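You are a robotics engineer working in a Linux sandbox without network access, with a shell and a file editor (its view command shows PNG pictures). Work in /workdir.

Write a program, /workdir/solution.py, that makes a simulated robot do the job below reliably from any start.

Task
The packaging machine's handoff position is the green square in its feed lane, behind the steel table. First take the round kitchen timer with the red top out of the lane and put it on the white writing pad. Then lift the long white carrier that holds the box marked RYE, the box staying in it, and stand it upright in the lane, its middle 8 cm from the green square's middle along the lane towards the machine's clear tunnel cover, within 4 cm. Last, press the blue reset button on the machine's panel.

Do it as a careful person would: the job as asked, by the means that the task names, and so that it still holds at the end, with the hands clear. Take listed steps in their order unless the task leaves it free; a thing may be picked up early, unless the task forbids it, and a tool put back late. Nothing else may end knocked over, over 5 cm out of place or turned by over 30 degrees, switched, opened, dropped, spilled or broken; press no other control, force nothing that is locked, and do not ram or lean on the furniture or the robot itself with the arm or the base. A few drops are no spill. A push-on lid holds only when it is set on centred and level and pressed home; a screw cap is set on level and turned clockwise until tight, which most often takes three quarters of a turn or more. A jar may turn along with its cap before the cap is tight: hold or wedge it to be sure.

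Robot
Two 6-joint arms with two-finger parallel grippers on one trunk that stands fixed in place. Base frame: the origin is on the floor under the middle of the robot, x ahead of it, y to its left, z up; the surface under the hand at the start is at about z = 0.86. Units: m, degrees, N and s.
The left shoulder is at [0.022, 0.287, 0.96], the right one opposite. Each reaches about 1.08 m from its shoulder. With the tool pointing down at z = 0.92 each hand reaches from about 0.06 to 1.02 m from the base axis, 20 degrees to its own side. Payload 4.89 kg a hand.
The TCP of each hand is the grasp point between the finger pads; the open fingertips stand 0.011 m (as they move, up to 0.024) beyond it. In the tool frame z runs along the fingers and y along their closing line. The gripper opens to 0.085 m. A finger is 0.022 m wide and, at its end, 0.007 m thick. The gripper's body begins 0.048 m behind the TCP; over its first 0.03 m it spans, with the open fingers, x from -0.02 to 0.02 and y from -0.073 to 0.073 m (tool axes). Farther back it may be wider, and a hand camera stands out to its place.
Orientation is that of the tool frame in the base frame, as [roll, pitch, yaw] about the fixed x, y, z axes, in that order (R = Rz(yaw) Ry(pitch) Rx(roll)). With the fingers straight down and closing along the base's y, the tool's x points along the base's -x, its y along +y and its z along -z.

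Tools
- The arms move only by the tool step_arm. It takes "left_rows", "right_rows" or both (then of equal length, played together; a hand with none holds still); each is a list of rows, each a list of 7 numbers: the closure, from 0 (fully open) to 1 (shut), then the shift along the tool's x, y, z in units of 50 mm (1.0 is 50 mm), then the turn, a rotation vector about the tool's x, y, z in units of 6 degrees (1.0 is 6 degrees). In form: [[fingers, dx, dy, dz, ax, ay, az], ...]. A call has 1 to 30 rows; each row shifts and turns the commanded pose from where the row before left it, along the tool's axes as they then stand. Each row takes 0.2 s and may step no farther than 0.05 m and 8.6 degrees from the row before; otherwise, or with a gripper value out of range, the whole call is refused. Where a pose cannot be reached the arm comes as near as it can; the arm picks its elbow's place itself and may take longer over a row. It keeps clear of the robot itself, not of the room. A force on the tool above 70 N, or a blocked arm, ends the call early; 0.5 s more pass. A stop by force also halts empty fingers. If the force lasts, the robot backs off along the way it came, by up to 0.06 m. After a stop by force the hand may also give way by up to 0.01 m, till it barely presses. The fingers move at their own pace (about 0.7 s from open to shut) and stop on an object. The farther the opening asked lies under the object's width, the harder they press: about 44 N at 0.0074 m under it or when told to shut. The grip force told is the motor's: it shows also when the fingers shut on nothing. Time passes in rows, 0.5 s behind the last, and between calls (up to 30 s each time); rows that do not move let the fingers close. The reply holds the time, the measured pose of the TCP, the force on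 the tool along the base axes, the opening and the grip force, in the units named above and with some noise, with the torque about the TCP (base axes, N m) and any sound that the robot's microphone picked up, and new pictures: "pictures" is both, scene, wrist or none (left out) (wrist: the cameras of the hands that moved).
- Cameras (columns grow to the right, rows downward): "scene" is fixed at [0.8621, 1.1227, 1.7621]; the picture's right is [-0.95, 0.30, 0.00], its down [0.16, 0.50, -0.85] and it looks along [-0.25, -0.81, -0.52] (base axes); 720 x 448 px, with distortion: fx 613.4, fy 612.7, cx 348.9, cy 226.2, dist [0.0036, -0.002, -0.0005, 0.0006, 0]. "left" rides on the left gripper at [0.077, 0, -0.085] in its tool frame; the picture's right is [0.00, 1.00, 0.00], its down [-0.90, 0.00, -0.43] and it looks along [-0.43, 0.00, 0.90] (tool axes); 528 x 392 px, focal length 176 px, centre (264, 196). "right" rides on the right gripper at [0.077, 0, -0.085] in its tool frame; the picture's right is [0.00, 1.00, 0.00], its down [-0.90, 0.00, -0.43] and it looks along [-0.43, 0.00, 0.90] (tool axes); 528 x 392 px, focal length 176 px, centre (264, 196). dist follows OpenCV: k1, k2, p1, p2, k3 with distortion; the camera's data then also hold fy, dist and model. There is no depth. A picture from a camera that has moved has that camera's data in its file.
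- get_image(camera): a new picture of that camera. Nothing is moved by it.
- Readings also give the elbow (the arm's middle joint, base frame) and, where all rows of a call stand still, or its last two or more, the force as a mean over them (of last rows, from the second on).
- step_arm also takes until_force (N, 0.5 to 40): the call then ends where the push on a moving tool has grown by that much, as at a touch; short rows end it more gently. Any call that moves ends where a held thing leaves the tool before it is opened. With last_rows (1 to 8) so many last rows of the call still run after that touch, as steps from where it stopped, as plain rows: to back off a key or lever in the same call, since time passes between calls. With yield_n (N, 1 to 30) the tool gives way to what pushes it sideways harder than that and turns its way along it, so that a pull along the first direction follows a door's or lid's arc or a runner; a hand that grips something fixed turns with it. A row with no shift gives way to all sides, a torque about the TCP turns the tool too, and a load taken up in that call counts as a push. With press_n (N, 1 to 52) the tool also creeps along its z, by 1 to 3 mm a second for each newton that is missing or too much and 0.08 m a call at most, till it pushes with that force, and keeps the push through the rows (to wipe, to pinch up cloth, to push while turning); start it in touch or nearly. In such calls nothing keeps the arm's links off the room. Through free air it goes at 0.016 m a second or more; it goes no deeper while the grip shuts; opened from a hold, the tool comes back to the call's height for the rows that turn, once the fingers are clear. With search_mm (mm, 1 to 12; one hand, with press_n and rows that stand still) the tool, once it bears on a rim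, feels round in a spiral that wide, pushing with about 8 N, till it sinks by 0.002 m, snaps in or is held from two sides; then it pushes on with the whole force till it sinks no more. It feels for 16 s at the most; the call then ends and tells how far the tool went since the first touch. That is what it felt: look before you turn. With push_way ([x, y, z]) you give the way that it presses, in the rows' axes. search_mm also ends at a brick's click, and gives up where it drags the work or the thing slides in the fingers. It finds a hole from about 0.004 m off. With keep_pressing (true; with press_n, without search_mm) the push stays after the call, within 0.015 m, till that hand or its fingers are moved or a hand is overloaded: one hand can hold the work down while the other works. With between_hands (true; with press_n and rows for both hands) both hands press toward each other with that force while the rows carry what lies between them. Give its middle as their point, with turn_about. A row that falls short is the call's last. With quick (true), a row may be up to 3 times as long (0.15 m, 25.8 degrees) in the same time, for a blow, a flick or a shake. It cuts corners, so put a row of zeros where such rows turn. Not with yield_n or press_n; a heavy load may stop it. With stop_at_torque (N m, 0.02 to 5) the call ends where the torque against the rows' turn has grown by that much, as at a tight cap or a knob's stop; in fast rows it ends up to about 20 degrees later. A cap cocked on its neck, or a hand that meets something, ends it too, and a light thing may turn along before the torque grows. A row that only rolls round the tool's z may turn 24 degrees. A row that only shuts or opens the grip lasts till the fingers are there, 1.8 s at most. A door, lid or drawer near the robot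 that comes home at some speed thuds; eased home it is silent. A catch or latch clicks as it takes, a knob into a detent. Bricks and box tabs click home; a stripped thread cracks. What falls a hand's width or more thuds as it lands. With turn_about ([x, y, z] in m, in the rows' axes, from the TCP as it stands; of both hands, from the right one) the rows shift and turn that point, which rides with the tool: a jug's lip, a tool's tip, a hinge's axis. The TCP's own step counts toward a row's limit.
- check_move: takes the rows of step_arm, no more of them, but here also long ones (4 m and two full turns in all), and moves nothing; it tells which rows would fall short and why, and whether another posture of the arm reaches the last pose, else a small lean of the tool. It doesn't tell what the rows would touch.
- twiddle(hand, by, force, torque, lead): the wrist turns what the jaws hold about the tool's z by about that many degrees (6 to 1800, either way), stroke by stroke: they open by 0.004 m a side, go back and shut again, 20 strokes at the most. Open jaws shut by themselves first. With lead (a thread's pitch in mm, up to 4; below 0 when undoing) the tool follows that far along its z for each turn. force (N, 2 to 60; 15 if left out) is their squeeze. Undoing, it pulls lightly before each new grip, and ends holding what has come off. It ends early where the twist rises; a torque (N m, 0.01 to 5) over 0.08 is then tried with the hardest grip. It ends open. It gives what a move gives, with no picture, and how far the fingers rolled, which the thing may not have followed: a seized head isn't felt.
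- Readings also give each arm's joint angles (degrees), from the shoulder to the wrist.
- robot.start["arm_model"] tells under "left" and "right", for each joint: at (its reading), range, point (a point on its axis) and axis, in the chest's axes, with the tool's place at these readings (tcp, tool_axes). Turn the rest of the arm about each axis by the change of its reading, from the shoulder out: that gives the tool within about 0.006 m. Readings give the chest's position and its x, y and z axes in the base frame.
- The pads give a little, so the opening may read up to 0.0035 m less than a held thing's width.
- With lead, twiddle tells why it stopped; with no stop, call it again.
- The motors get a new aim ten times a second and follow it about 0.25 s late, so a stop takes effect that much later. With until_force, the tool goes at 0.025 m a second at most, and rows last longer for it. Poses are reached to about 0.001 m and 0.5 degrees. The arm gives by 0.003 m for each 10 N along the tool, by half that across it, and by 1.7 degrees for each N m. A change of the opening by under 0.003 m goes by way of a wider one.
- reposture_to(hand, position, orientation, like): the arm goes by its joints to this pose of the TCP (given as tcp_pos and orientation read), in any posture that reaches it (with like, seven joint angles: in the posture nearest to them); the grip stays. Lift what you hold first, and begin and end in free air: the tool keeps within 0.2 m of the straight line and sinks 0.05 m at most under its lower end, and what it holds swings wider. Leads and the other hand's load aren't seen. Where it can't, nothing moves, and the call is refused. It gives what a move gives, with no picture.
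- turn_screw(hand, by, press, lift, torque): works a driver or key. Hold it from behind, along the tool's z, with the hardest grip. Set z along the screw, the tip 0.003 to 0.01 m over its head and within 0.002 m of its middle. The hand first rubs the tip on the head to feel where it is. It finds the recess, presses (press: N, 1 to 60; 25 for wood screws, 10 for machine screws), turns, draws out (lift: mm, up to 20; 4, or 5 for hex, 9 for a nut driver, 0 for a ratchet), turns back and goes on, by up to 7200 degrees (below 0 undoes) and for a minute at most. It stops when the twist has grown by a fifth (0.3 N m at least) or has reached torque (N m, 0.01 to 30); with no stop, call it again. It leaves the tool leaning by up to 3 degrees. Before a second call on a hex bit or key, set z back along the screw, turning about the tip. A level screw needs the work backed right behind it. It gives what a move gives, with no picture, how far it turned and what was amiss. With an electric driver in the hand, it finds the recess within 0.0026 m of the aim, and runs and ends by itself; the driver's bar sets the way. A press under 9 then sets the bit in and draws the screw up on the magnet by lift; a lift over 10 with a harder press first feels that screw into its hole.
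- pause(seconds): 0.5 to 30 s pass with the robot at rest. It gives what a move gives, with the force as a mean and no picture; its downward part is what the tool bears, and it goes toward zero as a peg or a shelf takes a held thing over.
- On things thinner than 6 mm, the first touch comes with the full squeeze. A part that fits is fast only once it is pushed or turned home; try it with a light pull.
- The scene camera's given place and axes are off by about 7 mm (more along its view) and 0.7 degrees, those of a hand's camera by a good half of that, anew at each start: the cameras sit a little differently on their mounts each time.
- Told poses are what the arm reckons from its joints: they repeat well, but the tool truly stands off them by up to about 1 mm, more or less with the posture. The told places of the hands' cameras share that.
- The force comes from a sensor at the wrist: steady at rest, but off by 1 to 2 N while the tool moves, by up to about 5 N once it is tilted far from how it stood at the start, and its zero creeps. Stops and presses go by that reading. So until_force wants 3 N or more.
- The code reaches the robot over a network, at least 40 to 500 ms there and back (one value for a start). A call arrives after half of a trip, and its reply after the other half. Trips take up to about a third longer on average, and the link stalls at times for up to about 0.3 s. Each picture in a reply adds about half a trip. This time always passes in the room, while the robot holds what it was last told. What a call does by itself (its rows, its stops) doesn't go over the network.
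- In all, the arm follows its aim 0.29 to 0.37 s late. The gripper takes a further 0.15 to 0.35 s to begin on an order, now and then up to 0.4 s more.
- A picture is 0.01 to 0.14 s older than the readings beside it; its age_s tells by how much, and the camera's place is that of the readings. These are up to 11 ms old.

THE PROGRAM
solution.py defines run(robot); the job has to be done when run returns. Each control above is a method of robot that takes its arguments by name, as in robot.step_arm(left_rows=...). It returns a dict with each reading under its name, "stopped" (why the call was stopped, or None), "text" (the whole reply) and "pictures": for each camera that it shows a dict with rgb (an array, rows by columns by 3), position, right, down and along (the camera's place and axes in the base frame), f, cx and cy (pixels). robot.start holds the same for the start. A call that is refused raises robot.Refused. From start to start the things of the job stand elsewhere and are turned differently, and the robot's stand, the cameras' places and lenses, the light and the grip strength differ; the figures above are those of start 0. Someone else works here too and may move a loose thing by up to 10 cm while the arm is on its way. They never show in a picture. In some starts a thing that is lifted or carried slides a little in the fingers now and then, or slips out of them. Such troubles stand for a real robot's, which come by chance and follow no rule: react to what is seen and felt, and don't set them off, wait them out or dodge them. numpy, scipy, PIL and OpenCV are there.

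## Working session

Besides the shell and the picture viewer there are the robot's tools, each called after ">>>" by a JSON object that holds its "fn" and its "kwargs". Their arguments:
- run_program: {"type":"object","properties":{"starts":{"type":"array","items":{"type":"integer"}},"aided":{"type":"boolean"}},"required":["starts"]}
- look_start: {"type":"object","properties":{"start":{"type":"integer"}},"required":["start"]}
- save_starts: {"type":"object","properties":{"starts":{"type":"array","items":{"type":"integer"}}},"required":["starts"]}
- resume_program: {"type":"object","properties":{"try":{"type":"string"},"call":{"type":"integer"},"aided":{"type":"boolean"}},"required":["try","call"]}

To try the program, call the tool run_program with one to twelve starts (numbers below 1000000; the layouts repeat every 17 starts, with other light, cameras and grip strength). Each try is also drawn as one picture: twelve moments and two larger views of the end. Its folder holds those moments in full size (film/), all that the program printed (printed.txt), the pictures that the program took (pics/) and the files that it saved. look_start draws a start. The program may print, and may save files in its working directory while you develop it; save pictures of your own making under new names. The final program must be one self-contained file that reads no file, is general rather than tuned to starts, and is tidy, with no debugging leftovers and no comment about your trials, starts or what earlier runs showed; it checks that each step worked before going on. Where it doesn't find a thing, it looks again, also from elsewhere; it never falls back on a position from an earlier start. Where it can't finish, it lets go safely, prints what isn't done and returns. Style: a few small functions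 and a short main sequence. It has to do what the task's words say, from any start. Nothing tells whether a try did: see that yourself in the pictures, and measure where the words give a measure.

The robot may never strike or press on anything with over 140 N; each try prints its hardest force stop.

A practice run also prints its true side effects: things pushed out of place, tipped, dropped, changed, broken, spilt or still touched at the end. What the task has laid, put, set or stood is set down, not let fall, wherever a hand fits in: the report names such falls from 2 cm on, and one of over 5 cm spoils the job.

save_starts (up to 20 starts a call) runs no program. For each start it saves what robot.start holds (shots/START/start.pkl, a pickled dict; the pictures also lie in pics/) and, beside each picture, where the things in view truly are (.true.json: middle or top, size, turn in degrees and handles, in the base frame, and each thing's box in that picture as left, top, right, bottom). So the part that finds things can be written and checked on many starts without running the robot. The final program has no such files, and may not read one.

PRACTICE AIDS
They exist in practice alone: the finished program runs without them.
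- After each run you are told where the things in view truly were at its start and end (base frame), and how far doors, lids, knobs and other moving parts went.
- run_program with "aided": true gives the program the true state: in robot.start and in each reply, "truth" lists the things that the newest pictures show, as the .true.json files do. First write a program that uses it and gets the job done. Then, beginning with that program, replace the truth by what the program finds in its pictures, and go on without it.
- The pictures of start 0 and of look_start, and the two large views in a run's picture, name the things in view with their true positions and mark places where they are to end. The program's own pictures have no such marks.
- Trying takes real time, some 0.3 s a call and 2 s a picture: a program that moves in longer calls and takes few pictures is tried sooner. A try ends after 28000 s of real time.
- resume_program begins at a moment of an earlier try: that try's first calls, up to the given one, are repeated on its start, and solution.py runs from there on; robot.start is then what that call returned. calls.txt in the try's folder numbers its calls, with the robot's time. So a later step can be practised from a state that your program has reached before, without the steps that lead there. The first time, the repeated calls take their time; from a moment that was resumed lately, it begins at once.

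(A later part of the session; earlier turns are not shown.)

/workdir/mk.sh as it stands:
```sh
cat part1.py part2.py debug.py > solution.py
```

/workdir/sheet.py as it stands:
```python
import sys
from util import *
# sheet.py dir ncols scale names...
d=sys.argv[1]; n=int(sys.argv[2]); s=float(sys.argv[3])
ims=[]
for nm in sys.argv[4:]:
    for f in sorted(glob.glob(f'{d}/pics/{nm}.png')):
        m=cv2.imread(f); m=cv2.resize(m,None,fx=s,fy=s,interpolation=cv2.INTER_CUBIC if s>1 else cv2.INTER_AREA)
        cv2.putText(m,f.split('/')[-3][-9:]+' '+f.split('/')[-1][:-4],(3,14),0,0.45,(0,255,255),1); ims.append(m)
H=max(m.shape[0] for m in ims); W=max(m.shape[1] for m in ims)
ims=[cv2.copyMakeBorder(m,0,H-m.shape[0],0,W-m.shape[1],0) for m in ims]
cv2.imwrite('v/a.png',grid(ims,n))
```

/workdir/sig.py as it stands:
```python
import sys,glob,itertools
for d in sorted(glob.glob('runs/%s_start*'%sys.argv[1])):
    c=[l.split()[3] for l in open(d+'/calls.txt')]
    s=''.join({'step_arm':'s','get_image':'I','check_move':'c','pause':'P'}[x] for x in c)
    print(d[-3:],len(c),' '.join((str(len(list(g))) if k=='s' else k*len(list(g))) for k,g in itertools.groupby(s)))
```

>>> {"fn": "run_program", "kwargs": {"starts": [212,213,214,215,216,224,225,226,227,228,243,244]}}

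```text
start 212: the program ran to its end; ended at 191 s after 105 calls; force stops 0; side effects: kitchen timer tipped; kitchen timer was dropped, not set down; kitchen timer was let fall 14 cm into its place; picture: runs/021_start212/film.png
truly, at the start (base frame, m): kitchen timer middle [0.864, -0.125, 0.917], turned -47.0 degrees; writing pad middle [0.367, 0.227, 0.864], turned -53.0 degrees; walled loaf carrier middle [0.631, -0.001, 0.929], turned 0.0 degrees; packaging machine handoff position top [0.88, -0.07, 0.9], turned -90.0 degrees; packaging machine reset button middle [1.054, 0.17, 1.04], slid to -0.0 (shut 0.0, open 0.004); small rye bread box middle [0.636, 0.0, 0.92], turned -90.0 degrees; bread block middle [0.6, -0.4, 0.919]
truly, at the end (base frame, m): kitchen timer middle [0.441, 0.246, 0.899], turned -124.0 degrees; writing pad middle [0.367, 0.227, 0.864], turned -53.0 degrees; walled loaf carrier middle [0.631, -0.002, 0.929], turned 0.0 degrees; packaging machine handoff position top [0.88, -0.07, 0.9], turned -90.0 degrees; packaging machine reset button middle [1.054, 0.17, 1.04], slid to -0.0 (shut 0.0, open 0.004); bread block middle [0.6, -0.4, 0.919]; tunnel guard lid middle [0.753, 0.75, 1.039], turned to -0.0 degrees (shut 0.0, open 195.0); pen middle [0.63, -0.71, 0.865], turned -6.0 degrees; dial middle [0.416, 0.263, 0.899], turned to 0.2 degrees (shut 0.0, open 355.0); small white bread box middle [0.706, 0.362, 0.915], turned -93.0 degrees
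truly, parts that move: packaging machine reset button slides from 0 (shut) to 4 (open) mm: -0 at the start, -0 to -0 on the way, -0 at the end; tunnel guard lid turns from 0 (shut) to 195 (open) degrees: -0 at the start, -0 to -0 on the way, -0 at the end; tool drawer slides from 0 (shut) to 360 (open) mm: 0 at the start, 0 to 0 on the way, 0 at the end; dial turns from 0 (shut) to 355 (open) degrees: 0 at the start, 0 to 1.1 on the way, 0.2 at the end; feed pusher slides from 0 (shut) to 1280 (open) mm: 0 at the start, 0 to 0 on the way, 0 at the end; packaging machine emergency stop slides from 0 (shut) to 8 (open) mm: 0 at the start, 0 to 0 on the way, 0 at the end; packaging machine start button slides from 0 (shut) to 4 (open) mm: -0 at the start, -0 to -0 on the way, -0 at the end; packaging machine stop button slides from 0 (shut) to 4 (open) mm: -0 at the start, -0 to -0 on the way, -0 at the end
Stopped: the timer was not found. Not done: timer onto the pad, carrier into the lane, reset button.

start 213: the program ran to its end; ended at 131 s after 80 calls; force stops 0; side effects: none; picture: runs/021_start213/film.png
truly, at the start (base frame, m): kitchen timer middle [0.898, -0.376, 0.917], turned -61.0 degrees; writing pad middle [0.33, 0.114, 0.864], turned -164.0 degrees; walled loaf carrier middle [0.456, -0.251, 0.929], turned 0.0 degrees; packaging machine handoff position top [0.88, -0.32, 0.9], turned -90.0 degrees; packaging machine reset button middle [1.054, -0.08, 1.04], slid to -0.0 (shut 0.0, open 0.004); small rye bread box middle [0.461, -0.25, 0.92], turned -90.0 degrees; small white bread box middle [0.531, 0.11, 0.915], turned -92.0 degrees
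truly, at the end (base frame, m): kitchen timer middle [0.331, 0.114, 0.885], turned -37.0 degrees; writing pad middle [0.33, 0.114, 0.864], turned -164.0 degrees; walled loaf carrier middle [0.88, -0.24, 0.969], turned -1.0 degrees; packaging machine reset button middle [1.054, -0.08, 1.04], slid to -0.0 (shut 0.0, open 0.004); bread block middle [0.6, -0.65, 0.919]; tunnel guard lid middle [0.753, 0.5, 1.039], turned to -0.0 degrees (shut 0.0, open 195.0)
truly, parts that move: packaging machine reset button slides from 0 (shut) to 4 (open) mm: -0 at the start, -0 to 3.3 on the way, -0 at the end; tunnel guard lid turns from 0 (shut) to 195 (open) degrees: -0 at the start, -0 to -0 on the way, -0 at the end; tool drawer slides from 0 (shut) to 360 (open) mm: 0 at the start, 0 to 0 on the way, 0 at the end; dial turns from 0 (shut) to 355 (open) degrees: 0 at the start, 0 to 0.1 on the way, -0 at the end; packaging machine emergency stop slides from 0 (shut) to 8 (open) mm: 0 at the start, 0 to 0 on the way, 0 at the end; feed pusher slides from 0 (shut) to 1280 (open) mm: 0 at the start, 0 to 0 on the way, 0 at the end; packaging machine start button slides from 0 (shut) to 4 (open) mm: -0 at the start, -0 to -0 on the way, -0 at the end; packaging machine stop button slides from 0 (shut) to 4 (open) mm: -0 at the start, -0 to -0 on the way, -0 at the end

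start 214: the program ran to its end; ended at 124 s after 69 calls; force stops 0; side effects: none; picture: runs/021_start214/film.png
truly, at the start (base frame, m): kitchen timer middle [0.913, -0.193, 0.917], turned 76.0 degrees; writing pad middle [0.302, -0.094, 0.864], turned 137.0 degrees; walled loaf carrier middle [0.545, -0.253, 0.929], turned 0.0 degrees; packaging machine handoff position top [0.88, -0.27, 0.9], turned -90.0 degrees; packaging machine reset button middle [1.054, -0.03, 1.04], slid to -0.0 (shut 0.0, open 0.004); small rye bread box middle [0.55, -0.251, 0.92], turned -90.0 degrees; small white bread box middle [0.62, 0.109, 0.915], turned -92.0 degrees
truly, at the end (base frame, m): kitchen timer middle [0.299, -0.094, 0.885], turned 88.0 degrees; writing pad middle [0.302, -0.094, 0.864], turned 137.0 degrees; walled loaf carrier middle [0.875, -0.191, 0.969], turned 1.0 degrees; packaging machine reset button middle [1.054, -0.03, 1.04], slid to -0.0 (shut 0.0, open 0.004); bread block middle [0.6, -0.6, 0.919]; tunnel guard lid middle [0.753, 0.55, 1.039], turned to -0.0 degrees (shut 0.0, open 195.0)
truly, parts that move: packaging machine reset button slides from 0 (shut) to 4 (open) mm: -0 at the start, -0 to 3.6 on the way, -0 at the end; tunnel guard lid turns from 0 (shut) to 195 (open) degrees: -0 at the start, -0 to -0 on the way, -0 at the end; tool drawer slides from 0 (shut) to 360 (open) mm: 0 at the start, 0 to 0 on the way, 0 at the end; dial turns from 0 (shut) to 355 (open) degrees: 0 at the start, 0 to 0.3 on the way, 0.3 at the end; packaging machine emergency stop slides from 0 (shut) to 8 (open) mm: 0 at the start, 0 to 0 on the way, 0 at the end; feed pusher slides from 0 (shut) to 1280 (open) mm: 0 at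 the start, 0 to 0 on the way, 0 at the end; packaging machine start button slides from 0 (shut) to 4 (open) mm: -0 at the start, -0 to -0 on the way, -0 at the end; packaging machine stop button slides from 0 (shut) to 4 (open) mm: -0 at the start, -0 to -0 on the way, -0 at the end

start 215: the program ran to its end; ended at 176 s after 101 calls; force stops 0; side effects: none; picture: runs/021_start215/film.png
truly, at the start (base frame, m): kitchen timer middle [0.904, -0.392, 0.917], turned 17.0 degrees; writing pad middle [0.341, 0.008, 0.864], turned -11.0 degrees; walled loaf carrier middle [0.545, -0.288, 0.929], turned 0.0 degrees; packaging machine handoff position top [0.88, -0.32, 0.9], turned -90.0 degrees; packaging machine reset button middle [1.054, -0.08, 1.04], slid to -0.0 (shut 0.0, open 0.004); small rye bread box middle [0.55, -0.287, 0.92], turned -90.0 degrees; small white bread box middle [0.62, 0.073, 0.915], turned -92.0 degrees
truly, at the end (base frame, m): kitchen timer middle [0.342, 0.01, 0.885], turned 103.0 degrees; writing pad middle [0.341, 0.008, 0.864], turned -11.0 degrees; walled loaf carrier middle [0.878, -0.242, 0.969], turned 0.0 degrees; packaging machine reset button middle [1.054, -0.08, 1.04], slid to -0.0 (shut 0.0, open 0.004); bread block middle [0.6, -0.65, 0.919]; tunnel guard lid middle [0.753, 0.5, 1.039], turned to -0.0 degrees (shut 0.0, open 195.0)
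truly, parts that move: packaging machine reset button slides from 0 (shut) to 4 (open) mm: -0 at the start, -0 to 3.5 on the way, -0 at the end; tunnel guard lid turns from 0 (shut) to 195 (open) degrees: -0 at the start, -0 to -0 on the way, -0 at the end; tool drawer slides from 0 (shut) to 360 (open) mm: 0 at the start, 0 to 0 on the way, 0 at the end; dial turns from 0 (shut) to 355 (open) degrees: 0 at the start, 0 to 0.7 on the way, 0.7 at the end; packaging machine emergency stop slides from 0 (shut) to 8 (open) mm: 0 at the start, 0 to 0 on the way, 0 at the end; feed pusher slides from 0 (shut) to 1280 (open) mm: 0 at the start, 0 to 0 on the way, 0 at the end; packaging machine start button slides from 0 (shut) to 4 (open) mm: -0 at the start, -0 to -0 on the way, -0 at the end; packaging machine stop button slides from 0 (shut) to 4 (open) mm: -0 at the start, -0 to -0 on the way, -0 at the end

start 216: the program ran to its end; ended at 150 s after 83 calls; force stops 0; side effects: none; picture: runs/021_start216/film.png
truly, at the start (base frame, m): kitchen timer middle [0.827, -0.402, 0.917], turned -40.0 degrees; writing pad middle [0.301, 0.16, 0.864], turned -145.0 degrees; walled loaf carrier middle [0.589, -0.252, 0.929], turned 0.0 degrees; packaging machine handoff position top [0.88, -0.32, 0.9], turned -90.0 degrees; packaging machine reset button middle [1.054, -0.08, 1.04], slid to -0.0 (shut 0.0, open 0.004); small rye bread box middle [0.594, -0.25, 0.92], turned -90.0 degrees; dial middle [0.827, -0.402, 0.948], turned to 0.0 degrees (shut 0.0, open 355.0); bread block middle [0.6, -0.65, 0.919]; small white bread box middle [0.664, 0.11, 0.915], turned -92.0 degrees
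truly, at the end (base frame, m): kitchen timer middle [0.3, 0.159, 0.885], turned 39.0 degrees; writing pad middle [0.301, 0.16, 0.864], turned -145.0 degrees; walled loaf carrier middle [0.876, -0.241, 0.969], turned 1.0 degrees; packaging machine reset button middle [1.054, -0.08, 1.04], slid to -0.0 (shut 0.0, open 0.004); bread block middle [0.6, -0.65, 0.919]; tunnel guard lid middle [0.753, 0.5, 1.039], turned to -0.0 degrees (shut 0.0, open 195.0)
truly, parts that move: packaging machine reset button slides from 0 (shut) to 4 (open) mm: -0 at the start, -0 to 3.5 on the way, -0 at the end; dial turns from 0 (shut) to 355 (open) degrees: 0 at the start, 0 to 3.1 on the way, 1 at the end; tunnel guard lid turns from 0 (shut) to 195 (open) degrees: -0 at the start, -0 to -0 on the way, -0 at the end; feed pusher slides from 0 (shut) to 1280 (open) mm: 0 at the start, 0 to 0 on the way, 0 at the end; packaging machine emergency stop slides from 0 (shut) to 8 (open) mm: 0 at the start, 0 to 0 on the way, 0 at the end; packaging machine start button slides from 0 (shut) to 4 (open) mm: -0 at the start, -0 to -0 on the way, -0 at the end; packaging machine stop button slides from 0 (shut) to 4 (open) mm: -0 at the start, -0 to -0 on the way, -0 at the end; counter clear button slides from 0 (shut) to 4 (open) mm: -0 at the start, -0 to -0 on the way, -0 at the end

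start 224: the program ran to its end; ended at 153 s after 84 calls; force stops 0; side effects: none; picture: runs/021_start224/film.png
truly, at the start (base frame, m): kitchen timer middle [0.909, -0.341, 0.917], turned 132.0 degrees; writing pad middle [0.322, -0.007, 0.864], turned -113.0 degrees; walled loaf carrier middle [0.545, -0.314, 0.929], turned 0.0 degrees; packaging machine handoff position top [0.88, -0.27, 0.9], turned -90.0 degrees; packaging machine reset button middle [1.054, -0.03, 1.04], slid to -0.0 (shut 0.0, open 0.004); small rye bread box middle [0.55, -0.313, 0.92], turned -90.0 degrees; small white bread box middle [0.62, 0.047, 0.915], turned -92.0 degrees; bread block middle [0.6, -0.6, 0.919]
truly, at the end (base frame, m): kitchen timer middle [0.323, -0.008, 0.885], turned 147.0 degrees; writing pad middle [0.322, -0.007, 0.864], turned -113.0 degrees; walled loaf carrier middle [0.88, -0.192, 0.969], turned 0.0 degrees; packaging machine reset button middle [1.054, -0.03, 1.04], slid to -0.0 (shut 0.0, open 0.004); bread block middle [0.6, -0.6, 0.919]
truly, parts that move: packaging machine reset button slides from 0 (shut) to 4 (open) mm: -0 at the start, -0 to 3.6 on the way, -0 at the end; tunnel guard lid turns from 0 (shut) to 195 (open) degrees: -0 at the start, -0 to -0 on the way, -0 at the end; tool drawer slides from 0 (shut) to 360 (open) mm: 0 at the start, 0 to 0 on the way, 0 at the end; dial turns from 0 (shut) to 355 (open) degrees: 0 at the start, 0 to 0 on the way, 0 at the end; packaging machine emergency stop slides from 0 (shut) to 8 (open) mm: 0 at the start, 0 to 0 on the way, 0 at the end; feed pusher slides from 0 (shut) to 1280 (open) mm: 0 at the start, 0 to 0 on the way, 0 at the end; packaging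 machine start button slides from 0 (shut) to 4 (open) mm: -0 at the start, -0 to -0 on the way, -0 at the end; packaging machine stop button slides from 0 (shut) to 4 (open) mm: -0 at the start, -0 to -0 on the way, -0 at the end

start 225: the program ran to its end; ended at 205 s after 121 calls; force stops 0; side effects: none; picture: runs/021_start225/film.png
truly, at the start (base frame, m): kitchen timer middle [0.885, -0.289, 0.917], turned -48.0 degrees; writing pad middle [0.421, 0.165, 0.864], turned 31.0 degrees; walled loaf carrier middle [0.545, -0.271, 0.929], turned 0.0 degrees; packaging machine handoff position top [0.88, -0.27, 0.9], turned -90.0 degrees; packaging machine reset button middle [1.054, -0.03, 1.04], slid to -0.0 (shut 0.0, open 0.004); small rye bread box middle [0.55, -0.27, 0.92], turned -90.0 degrees; small white bread box middle [0.62, 0.09, 0.915], turned -92.0 degrees
truly, at the end (base frame, m): kitchen timer middle [0.421, 0.166, 0.885], turned 7.0 degrees; writing pad middle [0.421, 0.165, 0.864], turned 31.0 degrees; walled loaf carrier middle [0.878, -0.188, 0.969], turned -1.0 degrees; packaging machine reset button middle [1.054, -0.03, 1.04], slid to -0.0 (shut 0.0, open 0.004); bread block middle [0.6, -0.6, 0.919]; tunnel guard lid middle [0.753, 0.55, 1.039], turned to -0.0 degrees (shut 0.0, open 195.0)
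truly, parts that move: packaging machine reset button slides from 0 (shut) to 4 (open) mm: -0 at the start, -0 to 3.6 on the way, -0 at the end; tunnel guard lid turns from 0 (shut) to 195 (open) degrees: -0 at the start, -0 to -0 on the way, -0 at the end; dial turns from 0 (shut) to 355 (open) degrees: 0 at the start, 0 to 0.5 on the way, 0 at the end; packaging machine emergency stop slides from 0 (shut) to 8 (open) mm: 0 at the start, 0 to 0 on the way, 0 at the end; packaging machine start button slides from 0 (shut) to 4 (open) mm: -0 at the start, -0 to -0 on the way, -0 at the end; feed pusher slides from 0 (shut) to 1280 (open) mm: 0 at the start, 0 to 0 on the way, 0 at the end; packaging machine stop button slides from 0 (shut) to 4 (open) mm: -0 at the start, -0 to -0 on the way, -0 at the end; counter clear button slides from 0 (shut) to 4 (open) mm: -0 at the start, -0 to -0 on the way, -0 at the end

start 226: the program ran to its end; ended at 130 s after 82 calls; force stops 0; side effects: none; picture: runs/021_start226/film.png
truly, at the start (base frame, m): kitchen timer middle [0.917, -0.248, 0.917], turned -19.0 degrees; writing pad middle [0.445, 0.08, 0.864], turned 8.0 degrees; walled loaf carrier middle [0.545, -0.243, 0.929], turned 0.0 degrees; packaging machine handoff position top [0.88, -0.22, 0.9], turned -90.0 degrees; packaging machine reset button middle [1.054, 0.02, 1.04], slid to -0.0 (shut 0.0, open 0.004); small white bread box middle [0.62, 0.119, 0.915], turned -92.0 degrees; small rye bread box middle [0.55, -0.241, 0.92], turned -90.0 degrees
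truly, at the end (base frame, m): kitchen timer middle [0.446, 0.078, 0.885], turned -6.0 degrees; writing pad middle [0.445, 0.08, 0.864], turned 8.0 degrees; walled loaf carrier middle [0.879, -0.143, 0.969], turned 1.0 degrees; packaging machine handoff position top [0.88, -0.22, 0.9], turned -90.0 degrees; packaging machine reset button middle [1.054, 0.02, 1.04], slid to -0.0 (shut 0.0, open 0.004); bread block middle [0.6, -0.55, 0.919]; tunnel guard lid middle [0.753, 0.6, 1.039], turned to -0.0 degrees (shut 0.0, open 195.0)
truly, parts that move: packaging machine reset button slides from 0 (shut) to 4 (open) mm: -0 at the start, -0 to 3.5 on the way, -0 at the end; tunnel guard lid turns from 0 (shut) to 195 (open) degrees: -0 at the start, -0 to -0 on the way, -0 at the end; dial turns from 0 (shut) to 355 (open) degrees: 0 at the start, 0 to 0.1 on the way, 0 at the end; packaging machine emergency stop slides from 0 (shut) to 8 (open) mm: 0 at the start, 0 to 0 on the way, 0 at the end; packaging machine start button slides from 0 (shut) to 4 (open) mm: -0 at the start, -0 to -0 on the way, -0 at the end; feed pusher slides from 0 (shut) to 1280 (open) mm: 0 at the start, 0 to 0 on the way, 0 at the end; packaging machine stop button slides from 0 (shut) to 4 (open) mm: -0 at the start, -0 to -0 on the way, -0 at the end; counter clear button slides from 0 (shut) to 4 (open) mm: -0 at the start, -0 to -0 on the way, -0 at the end

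start 227: the program ran to its end; ended at 124 s after 70 calls; force stops 0; side effects: none; picture: runs/021_start227/film.png
truly, at the start (base frame, m): kitchen timer middle [0.873, -0.218, 0.917], turned 16.0 degrees; writing pad middle [0.454, 0.077, 0.864], turned 8.0 degrees; walled loaf carrier middle [0.545, -0.256, 0.929], turned 0.0 degrees; packaging machine handoff position top [0.88, -0.27, 0.9], turned -90.0 degrees; packaging machine reset button middle [1.054, -0.03, 1.04], slid to -0.0 (shut 0.0, open 0.004); small white bread box middle [0.62, 0.106, 0.915], turned -92.0 degrees; small rye bread box middle [0.55, -0.254, 0.92], turned -90.0 degrees
truly, at the end (base frame, m): kitchen timer middle [0.453, 0.078, 0.885], turned 34.0 degrees; writing pad middle [0.454, 0.077, 0.864], turned 8.0 degrees; walled loaf carrier middle [0.878, -0.19, 0.969], turned -1.0 degrees; packaging machine reset button middle [1.054, -0.03, 1.04], slid to -0.0 (shut 0.0, open 0.004); bread block middle [0.6, -0.6, 0.919]
truly, parts that move: packaging machine reset button slides from 0 (shut) to 4 (open) mm: -0 at the start, -0 to 3.5 on the way, -0 at the end; tunnel guard lid turns from 0 (shut) to 195 (open) degrees: -0 at the start, -0 to -0 on the way, -0 at the end; dial turns from 0 (shut) to 355 (open) degrees: 0 at the start, 0 to 0 on the way, 0 at the end; packaging machine emergency stop slides from 0 (shut) to 8 (open) mm: 0 at the start, 0 to 0 on the way, 0 at the end; feed pusher slides from 0 (shut) to 1280 (open) mm: 0 at the start, 0 to 0 on the way, 0 at the end; packaging machine start button slides from 0 (shut) to 4 (open) mm: -0 at the start, -0 to -0 on the way, -0 at the end; packaging machine stop button slides from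 0 (shut) to 4 (open) mm: -0 at the start, -0 to -0 on the way, -0 at the end; counter clear button slides from 0 (shut) to 4 (open) mm: -0 at the start, -0 to -0 on the way, -0 at the end

start 228: the program ran to its end; ended at 141 s after 69 calls; force stops 0; side effects: none; picture: runs/021_start228/film.png
truly, at the start (base frame, m): kitchen timer middle [0.847, -0.27, 0.917], turned -120.0 degrees; writing pad middle [0.356, 0.125, 0.864], turned -98.0 degrees; walled loaf carrier middle [0.545, -0.183, 0.929], turned 0.0 degrees; packaging machine handoff position top [0.88, -0.22, 0.9], turned -90.0 degrees; packaging machine reset button middle [1.054, 0.02, 1.04], slid to -0.0 (shut 0.0, open 0.004); small white bread box middle [0.62, 0.178, 0.915], turned -92.0 degrees; small rye bread box middle [0.55, -0.182, 0.92], turned -90.0 degrees; bread block middle [0.6, -0.55, 0.919]
truly, at the end (base frame, m): kitchen timer middle [0.361, 0.125, 0.885], turned -97.0 degrees; writing pad middle [0.356, 0.125, 0.864], turned -98.0 degrees; walled loaf carrier middle [0.879, -0.141, 0.969], turned 1.0 degrees; packaging machine reset button middle [1.054, 0.02, 1.04], slid to -0.0 (shut 0.0, open 0.004); bread block middle [0.6, -0.55, 0.919]
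truly, parts that move: packaging machine reset button slides from 0 (shut) to 4 (open) mm: -0 at the start, -0 to 3.3 on the way, -0 at the end; tunnel guard lid turns from 0 (shut) to 195 (open) degrees: -0 at the start, -0 to -0 on the way, -0 at the end; tool drawer slides from 0 (shut) to 360 (open) mm: 0 at the start, 0 to 0 on the way, 0 at the end; dial turns from 0 (shut) to 355 (open) degrees: 0 at the start, 0 to 0 on the way, -0 at the end; packaging machine emergency stop slides from 0 (shut) to 8 (open) mm: 0 at the start, 0 to 0 on the way, 0 at the end; feed pusher slides from 0 (shut) to 1280 (open) mm: 0 at the start, 0 to 0 on the way, 0 at the end; packaging machine start button slides from 0 (shut) to 4 (open) mm: -0 at the start, -0 to -0 on the way, -0 at the end; packaging machine stop button slides from 0 (shut) to 4 (open) mm: -0 at the start, -0 to -0 on the way, -0 at the end

start 243: the program ran to its end; ended at 188 s after 105 calls; force stops 0; side effects: carrier was dropped, not set down; walled loaf carrier was let fall 8 cm into its place; picture: runs/021_start243/film.png
truly, at the start (base frame, m): kitchen timer middle [0.917, -0.248, 0.917], turned -19.0 degrees; writing pad middle [0.445, 0.08, 0.864], turned 8.0 degrees; walled loaf carrier middle [0.545, -0.242, 0.929], turned 0.0 degrees; packaging machine handoff position top [0.88, -0.22, 0.9], turned -90.0 degrees; packaging machine reset button middle [1.054, 0.02, 1.04], slid to -0.0 (shut 0.0, open 0.004); small rye bread box middle [0.55, -0.241, 0.92], turned -90.0 degrees; bread block middle [0.6, -0.55, 0.919]; small white bread box middle [0.62, 0.119, 0.915], turned -92.0 degrees
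truly, at the end (base frame, m): kitchen timer middle [0.443, 0.078, 0.885], turned 56.0 degrees; writing pad middle [0.445, 0.08, 0.864], turned 8.0 degrees; walled loaf carrier middle [0.873, -0.133, 0.969], turned 5.0 degrees; packaging machine reset button middle [1.054, 0.02, 1.04], slid to -0.0 (shut 0.0, open 0.004); bread block middle [0.6, -0.55, 0.919]; tunnel guard lid middle [0.753, 0.6, 1.039], turned to -0.0 degrees (shut 0.0, open 195.0)
truly, parts that move: packaging machine reset button slides from 0 (shut) to 4 (open) mm: -0 at the start, -0 to 3.2 on the way, -0 at the end; tunnel guard lid turns from 0 (shut) to 195 (open) degrees: -0 at the start, -0 to -0 on the way, -0 at the end; tool drawer slides from 0 (shut) to 360 (open) mm: 0 at the start, 0 to 0 on the way, 0 at the end; dial turns from 0 (shut) to 355 (open) degrees: 0 at the start, 0 to 0.2 on the way, 0 at the end; feed pusher slides from 0 (shut) to 1280 (open) mm: 0 at the start, 0 to 0 on the way, 0 at the end; packaging machine emergency stop slides from 0 (shut) to 8 (open) mm: 0 at the start, 0 to 0 on the way, 0 at the end; packaging machine start button slides from 0 (shut) to 4 (open) mm: -0 at the start, -0 to -0 on the way, -0 at the end; packaging machine stop button slides from 0 (shut) to 4 (open) mm: -0 at the start, -0 to -0 on the way, -0 at the end

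start 244: the program ran to its end; ended at 151 s after 84 calls; force stops 0; side effects: none; picture: runs/021_start244/film.png
truly, at the start (base frame, m): kitchen timer middle [0.873, -0.218, 0.917], turned 16.0 degrees; writing pad middle [0.454, 0.077, 0.864], turned 8.0 degrees; walled loaf carrier middle [0.545, -0.256, 0.929], turned 0.0 degrees; packaging machine handoff position top [0.88, -0.27, 0.9], turned -90.0 degrees; packaging machine reset button middle [1.054, -0.03, 1.04], slid to -0.0 (shut 0.0, open 0.004); small white bread box middle [0.62, 0.106, 0.915], turned -92.0 degrees; small rye bread box middle [0.55, -0.254, 0.92], turned -90.0 degrees
truly, at the end (base frame, m): kitchen timer middle [0.455, 0.079, 0.885], turned 32.0 degrees; writing pad middle [0.454, 0.077, 0.864], turned 8.0 degrees; walled loaf carrier middle [0.878, -0.19, 0.969], turned 0.0 degrees; packaging machine handoff position top [0.88, -0.27, 0.9], turned -90.0 degrees; packaging machine reset button middle [1.054, -0.03, 1.04], slid to -0.0 (shut 0.0, open 0.004); bread block middle [0.6, -0.6, 0.919]; tunnel guard lid middle [0.753, 0.55, 1.039], turned to -0.0 degrees (shut 0.0, open 195.0)
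truly, parts that move: packaging machine reset button slides from 0 (shut) to 4 (open) mm: -0 at the start, -0 to 3.4 on the way, -0 at the end; tunnel guard lid turns from 0 (shut) to 195 (open) degrees: -0 at the start, -0 to -0 on the way, -0 at the end; dial turns from 0 (shut) to 355 (open) degrees: 0 at the start, 0 to 0.4 on the way, 0.1 at the end; packaging machine emergency stop slides from 0 (shut) to 8 (open) mm: 0 at the start, 0 to 0 on the way, 0 at the end; feed pusher slides from 0 (shut) to 1280 (open) mm: 0 at the start, 0 to 0 on the way, 0 at the end; packaging machine start button slides from 0 (shut) to 4 (open) mm: -0 at the start, -0 to -0 on the way, -0 at the end; packaging machine stop button slides from 0 (shut) to 4 (open) mm: -0 at the start, -0 to -0 on the way, -0 at the end; counter clear button slides from 0 (shut) to 4 (open) mm: -0 at the start, -0 to -0 on the way, -0 at the end
```

View /workdir/runs/021_start212/film.png

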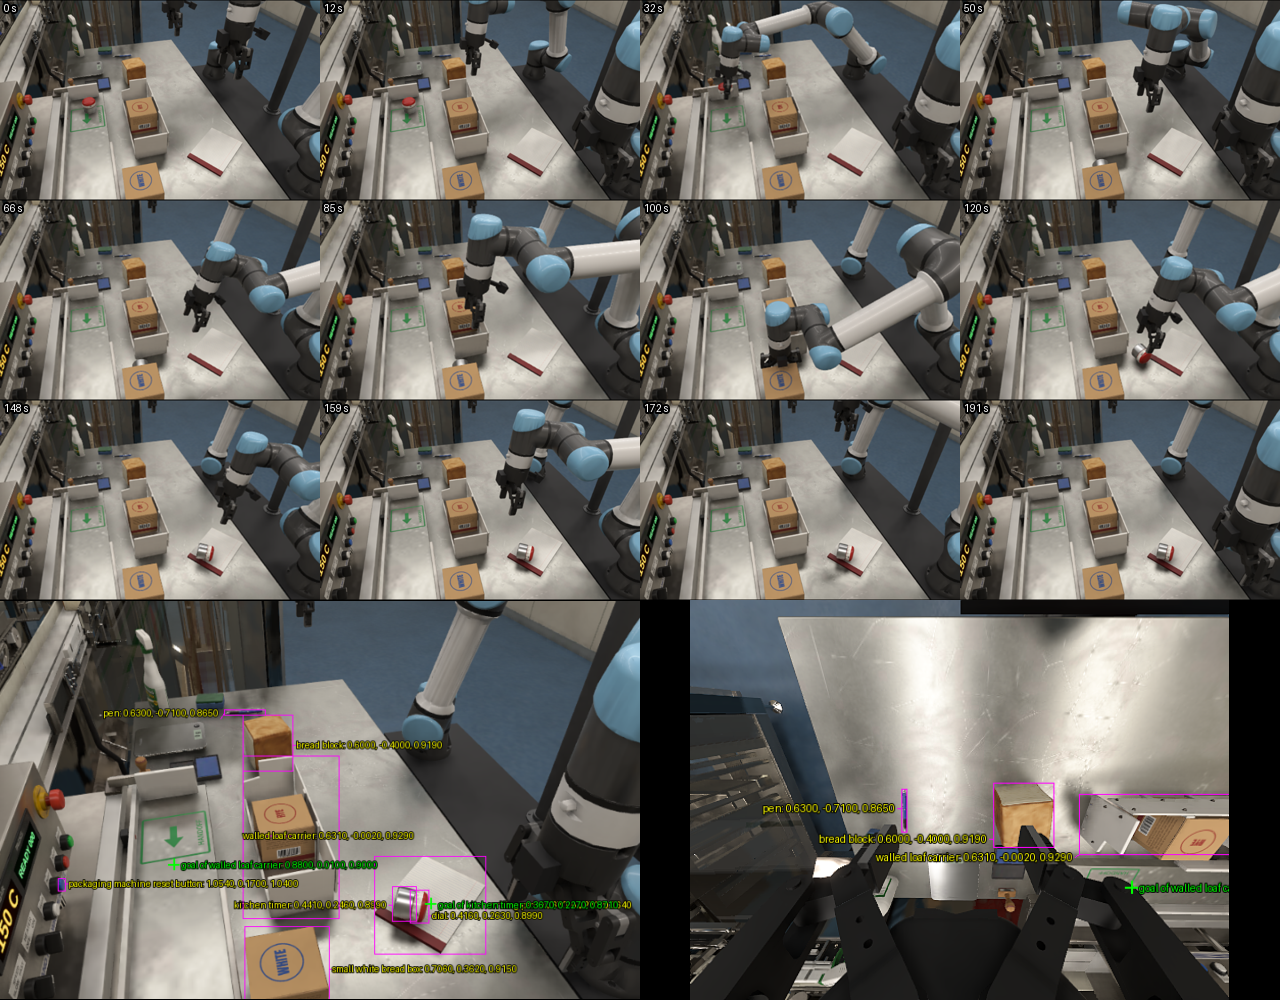

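View /workdir/runs/021_start243/film.png

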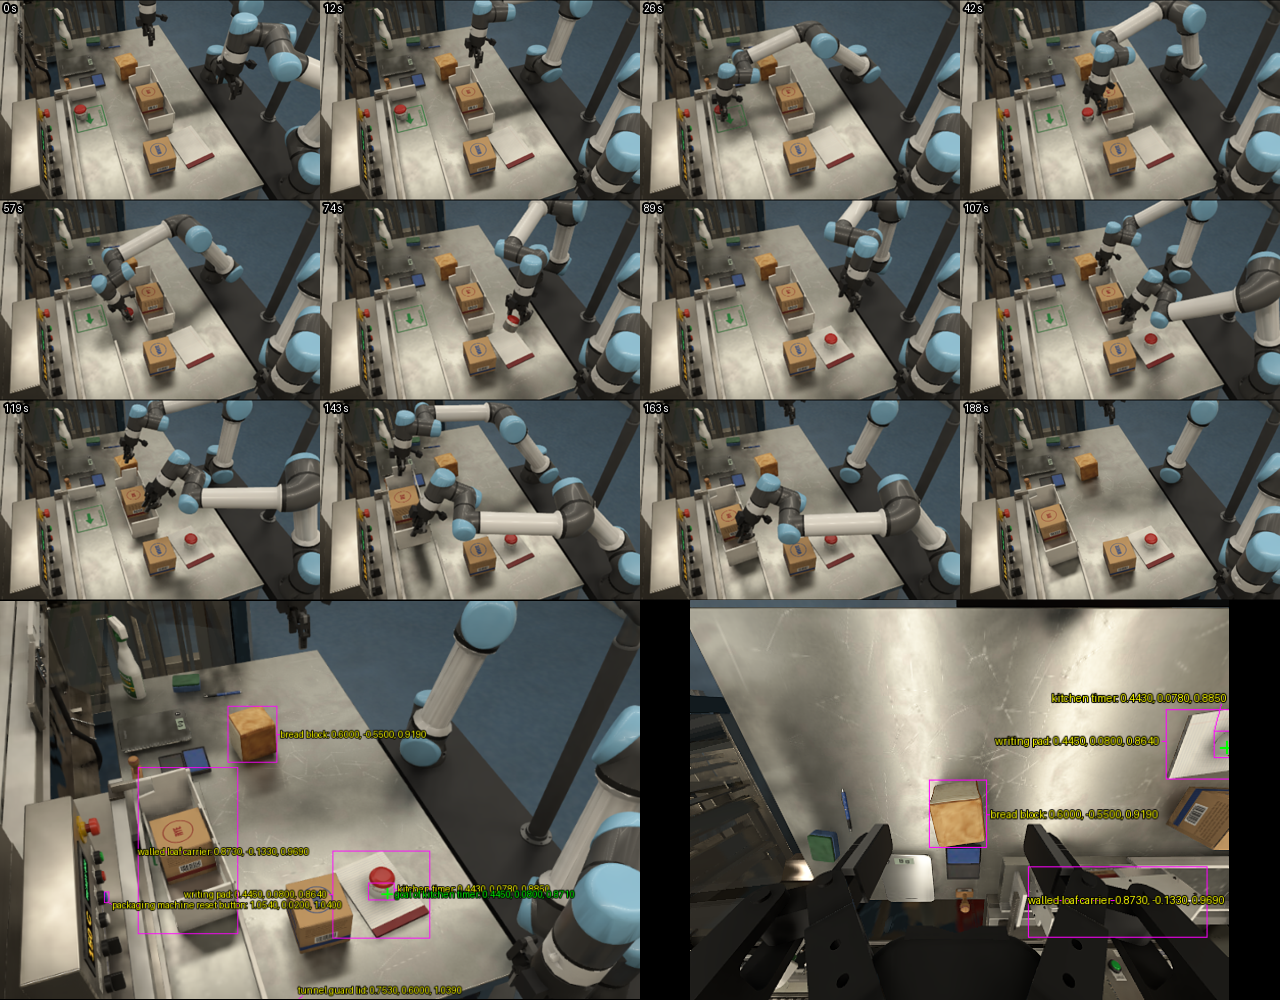

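```bash
cd /workdir && cp solution.py sol_021.py; python3 sig.py 021; ls runs/021_start212/pics/*.png | xargs -n1 basename | tr '\n' ' '; echo; ls runs/021_start243/pics/*.png | xargs -n1 basename | tr '\n' ' '; echo; sed -n 48,105p runs/021_start243/calls.txt | tr '\n' ';'
```

```text
212 105 1 I 1 II 1 II 1 I 1 II 1 I c 2 I 6 P 3 II 1 II 1 I 2 I 1 I c 5 II 1 I c 6 P 3 II 1 I c 8 P 2 II 1 II 1 II 1 II 1 II 1 II 1 II 1 II 1 I 2
213 80 1 I 1 II 1 II 1 I 1 II 1 I c 2 I 3 II 1 I c 2 I 7 I c 6 I 1 I 2 II 14 II 3 I 1 I 6
214 69 1 I 1 II 1 II 1 I 1 II 1 I c 2 I 7 I c 6 I 1 I 2 II 14 II 3 I 1 I 6
215 101 1 I 1 II 1 II 1 I 1 II 1 I c 2 I 5 P 3 II 1 I c 3 I 7 I c 6 I 1 I 2 II 12 II 14 II 3 I 1 I 6
216 83 1 I 1 II 1 II 1 I 1 II 1 I c 2 I 7 I c 6 I 1 I 2 II 12 II 14 II 3 I 1 I 6
224 84 1 I 1 II 1 II 1 I 1 II 1 I c 2 I 3 II 1 I c 2 I 7 I c 6 I 1 I 2 II 18 II 3 I 1 I 6
225 121 1 I 1 II 1 II 1 I 1 II 1 I c 2 I 5 P 3 II 1 I c 3 I 5 P 3 II 1 I c 3 I 7 I c 6 I 1 I 2 II 13 II 15 II 3 I 1 I 6
226 82 1 I 1 II 1 II 1 I 1 II 1 I c 2 I 3 II 1 I c 2 I 7 I c 6 I 1 I 2 II 16 II 3 I 1 I 6
227 70 1 I 1 II 1 II 1 I 1 II 1 I c 2 I 7 I c 6 I 1 I 2 II 15 II 3 I 1 I 6
228 69 1 I 1 II 1 II 1 I 1 II 1 I c 2 I 7 I c 6 I 1 I 2 II 14 II 3 I 1 I 6
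243 105 1 I 1 II 1 II 1 I 1 II 1 I c 2 I 5 P 3 II 1 I c 3 I 7 I c 6 I 1 I 2 II 11 II 16 II 1 II 3 I 1 I 6
244 84 1 I 1 II 1 II 1 I 1 II 1 I c 2 I 2 P 3 II 1 I c 2 I 7 I c 6 I 1 I 2 II 15 II 3 I 1 I 6
000_left.png 000_right.png 000_scene.png 002_scene.png 004_right.png 005_scene.png 007_right.png 008_scene.png 010_right.png 012_right.png 013_right.png 016_right.png 021_right.png 035_right.png 036_scene.png 038_right.png 039_scene.png 041_right.png 045_left.png 048_left.png 058_left.png 059_left.png 061_left.png 077_left.png 078_left.png 081_left.png 097_left.png 098_scene.png 100_left.png 101_scene.png 103_left.png 104_scene.png 106_left.png 107_scene.png 109_left.png 110_scene.png 112_left.png 113_scene.png 115_left.png 116_scene.png 118_left.png 119_scene.png 121_left.png 
000_left.png 000_right.png 000_scene.png 002_scene.png 004_right.png 005_scene.png 007_right.png 008_scene.png 010_right.png 012_right.png 013_right.png 016_right.png 021_right.png 034_right.png 035_right.png 037_right.png 044_right.png 054_right.png 065_right.png 067_right.png 071_left.png 072_right.png 088_left.png 089_right.png 110_left.png 111_right.png 113_left.png 114_right.png 119_left.png 121_left.png 
48 78.6 s step_arm;49 81.3 s step_arm;50 83.4 s step_arm;51 85.5 s step_arm;52 88.6 s step_arm;53 88.8 s get_image;54 90.4 s step_arm;55 90.6 s get_image;56 95.0 s step_arm;57 96.9 s step_arm;58 97.1 s get_image;59 97.5 s get_image;60 100.6 s step_arm;61 104.5 s step_arm;62 106.6 s step_arm;63 108.0 s step_arm;64 109.9 s step_arm;65 111.4 s step_arm;66 112.8 s step_arm;67 115.0 s step_arm;68 117.1 s step_arm;69 119.0 s step_arm;70 120.0 s step_arm;71 120.3 s get_image;72 120.6 s get_image;73 123.3 s step_arm;74 127.2 s step_arm;75 129.3 s step_arm;76 130.7 s step_arm;77 132.6 s step_arm;78 134.4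 s step_arm;79 136.1 s step_arm;80 137.2 s step_arm;81 138.7 s step_arm;82 141.3 s step_arm;83 142.6 s step_arm;84 144.3 s step_arm;85 146.6 s step_arm;86 149.3 s step_arm;87 151.4 s step_arm;88 152.5 s step_arm;89 152.7 s get_image;90 153.2 s get_image;91 156.3 s step_arm;92 156.6 s get_image;93 157.0 s get_image;94 162.7 s step_arm;95 164.6 s step_arm;96 168.7 s step_arm;97 169.0 s get_image;98 170.6 s step_arm;99 170.9 s get_image;100 173.5 s step_arm;101 175.4 s step_arm;102 180.3 s step_arm;103 181.8 s step_arm;104 183.4 s step_arm;105 187.9 s step_arm;
```

```bash
cd /workdir && sh mk.sh && python3 sheet.py runs/021_start212 3 0.9 038_right 048_left 061_left 077_left 081_left 097_left 100_left 103_left 109_left
```

```text
(no output)
```

>>> {"fn": "run_program", "kwargs": {"starts": [243,212], "aided": true}}

```text
start 243: the program ran to its end; ended at 165 s after 85 calls; force stops 0; side effects: none; picture: runs/022_start243/film.png
truly, at the start (base frame, m): kitchen timer middle [0.917, -0.248, 0.917], turned -19.0 degrees; writing pad middle [0.445, 0.08, 0.864], turned 8.0 degrees; walled loaf carrier middle [0.545, -0.242, 0.929], turned 0.0 degrees; packaging machine handoff position top [0.88, -0.22, 0.9], turned -90.0 degrees; packaging machine reset button middle [1.054, 0.02, 1.04], slid to -0.0 (shut 0.0, open 0.004); small rye bread box middle [0.55, -0.241, 0.92], turned -90.0 degrees; bread block middle [0.6, -0.55, 0.919]; small white bread box middle [0.62, 0.119, 0.915], turned -92.0 degrees
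truly, at the end (base frame, m): kitchen timer middle [0.444, 0.08, 0.885], turned -1.0 degrees; writing pad middle [0.445, 0.08, 0.864], turned 9.0 degrees; walled loaf carrier middle [0.875, -0.141, 0.969], turned 0.0 degrees; packaging machine reset button middle [1.054, 0.02, 1.04], slid to -0.0 (shut 0.0, open 0.004); bread block middle [0.6, -0.55, 0.919]; tunnel guard lid middle [0.753, 0.6, 1.039], turned to -0.0 degrees (shut 0.0, open 195.0)
truly, parts that move: packaging machine reset button slides from 0 (shut) to 4 (open) mm: -0 at the start, -0 to 3.1 on the way, -0 at the end; tunnel guard lid turns from 0 (shut) to 195 (open) degrees: -0 at the start, -0 to -0 on the way, -0 at the end; tool drawer slides from 0 (shut) to 360 (open) mm: 0 at the start, 0 to 0 on the way, 0 at the end; dial turns from 0 (shut) to 355 (open) degrees: 0 at the start, 0 to 0 on the way, 0 at the end; feed pusher slides from 0 (shut) to 1280 (open) mm: 0 at the start, 0 to 0 on the way, 0 at the end; packaging machine emergency stop slides from 0 (shut) to 8 (open) mm: 0 at the start, 0 to 0 on the way, 0 at the end; packaging machine start button slides from 0 (shut) to 4 (open) mm: -0 at the start, -0 to -0 on the way, -0 at the end; packaging machine stop button slides from 0 (shut) to 4 (open) mm: -0 at the start, -0 to -0 on the way, -0 at the end

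start 212: the program ran to its end; ended at 181 s after 95 calls; force stops 0; side effects: none; picture: runs/022_start212/film.png
truly, at the start (base frame, m): kitchen timer middle [0.864, -0.125, 0.917], turned -47.0 degrees; writing pad middle [0.367, 0.227, 0.864], turned -53.0 degrees; walled loaf carrier middle [0.631, -0.001, 0.929], turned 0.0 degrees; packaging machine handoff position top [0.88, -0.07, 0.9], turned -90.0 degrees; packaging machine reset button middle [1.054, 0.17, 1.04], slid to -0.0 (shut 0.0, open 0.004); small rye bread box middle [0.636, 0.0, 0.92], turned -90.0 degrees; bread block middle [0.6, -0.4, 0.919]
truly, at the end (base frame, m): kitchen timer middle [0.365, 0.229, 0.885], turned 108.0 degrees; writing pad middle [0.367, 0.227, 0.864], turned -53.0 degrees; walled loaf carrier middle [0.878, 0.011, 0.969], turned 0.0 degrees; packaging machine reset button middle [1.054, 0.17, 1.04], slid to -0.0 (shut 0.0, open 0.004); bread block middle [0.6, -0.4, 0.919]; pen middle [0.63, -0.71, 0.865], turned -6.0 degrees; small white bread box middle [0.706, 0.36, 0.915], turned -92.0 degrees; dial middle [0.365, 0.229, 0.916], turned to 1.0 degrees (shut 0.0, open 355.0)
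truly, parts that move: packaging machine reset button slides from 0 (shut) to 4 (open) mm: -0 at the start, -0 to 3.4 on the way, -0 at the end; tunnel guard lid turns from 0 (shut) to 195 (open) degrees: -0 at the start, -0 to -0 on the way, -0 at the end; tool drawer slides from 0 (shut) to 360 (open) mm: 0 at the start, 0 to 0 on the way, 0 at the end; dial turns from 0 (shut) to 355 (open) degrees: 0 at the start, 0 to 6.5 on the way, 1 at the end; feed pusher slides from 0 (shut) to 1280 (open) mm: 0 at the start, 0 to 0 on the way, 0 at the end; packaging machine emergency stop slides from 0 (shut) to 8 (open) mm: 0 at the start, 0 to 0 on the way, 0 at the end; packaging machine start button slides from 0 (shut) to 4 (open) mm: -0 at the start, -0 to -0 on the way, -0 at the end; packaging machine stop button slides from 0 (shut) to 4 (open) mm: -0 at the start, -0 to -0 on the way, -0 at the end
```

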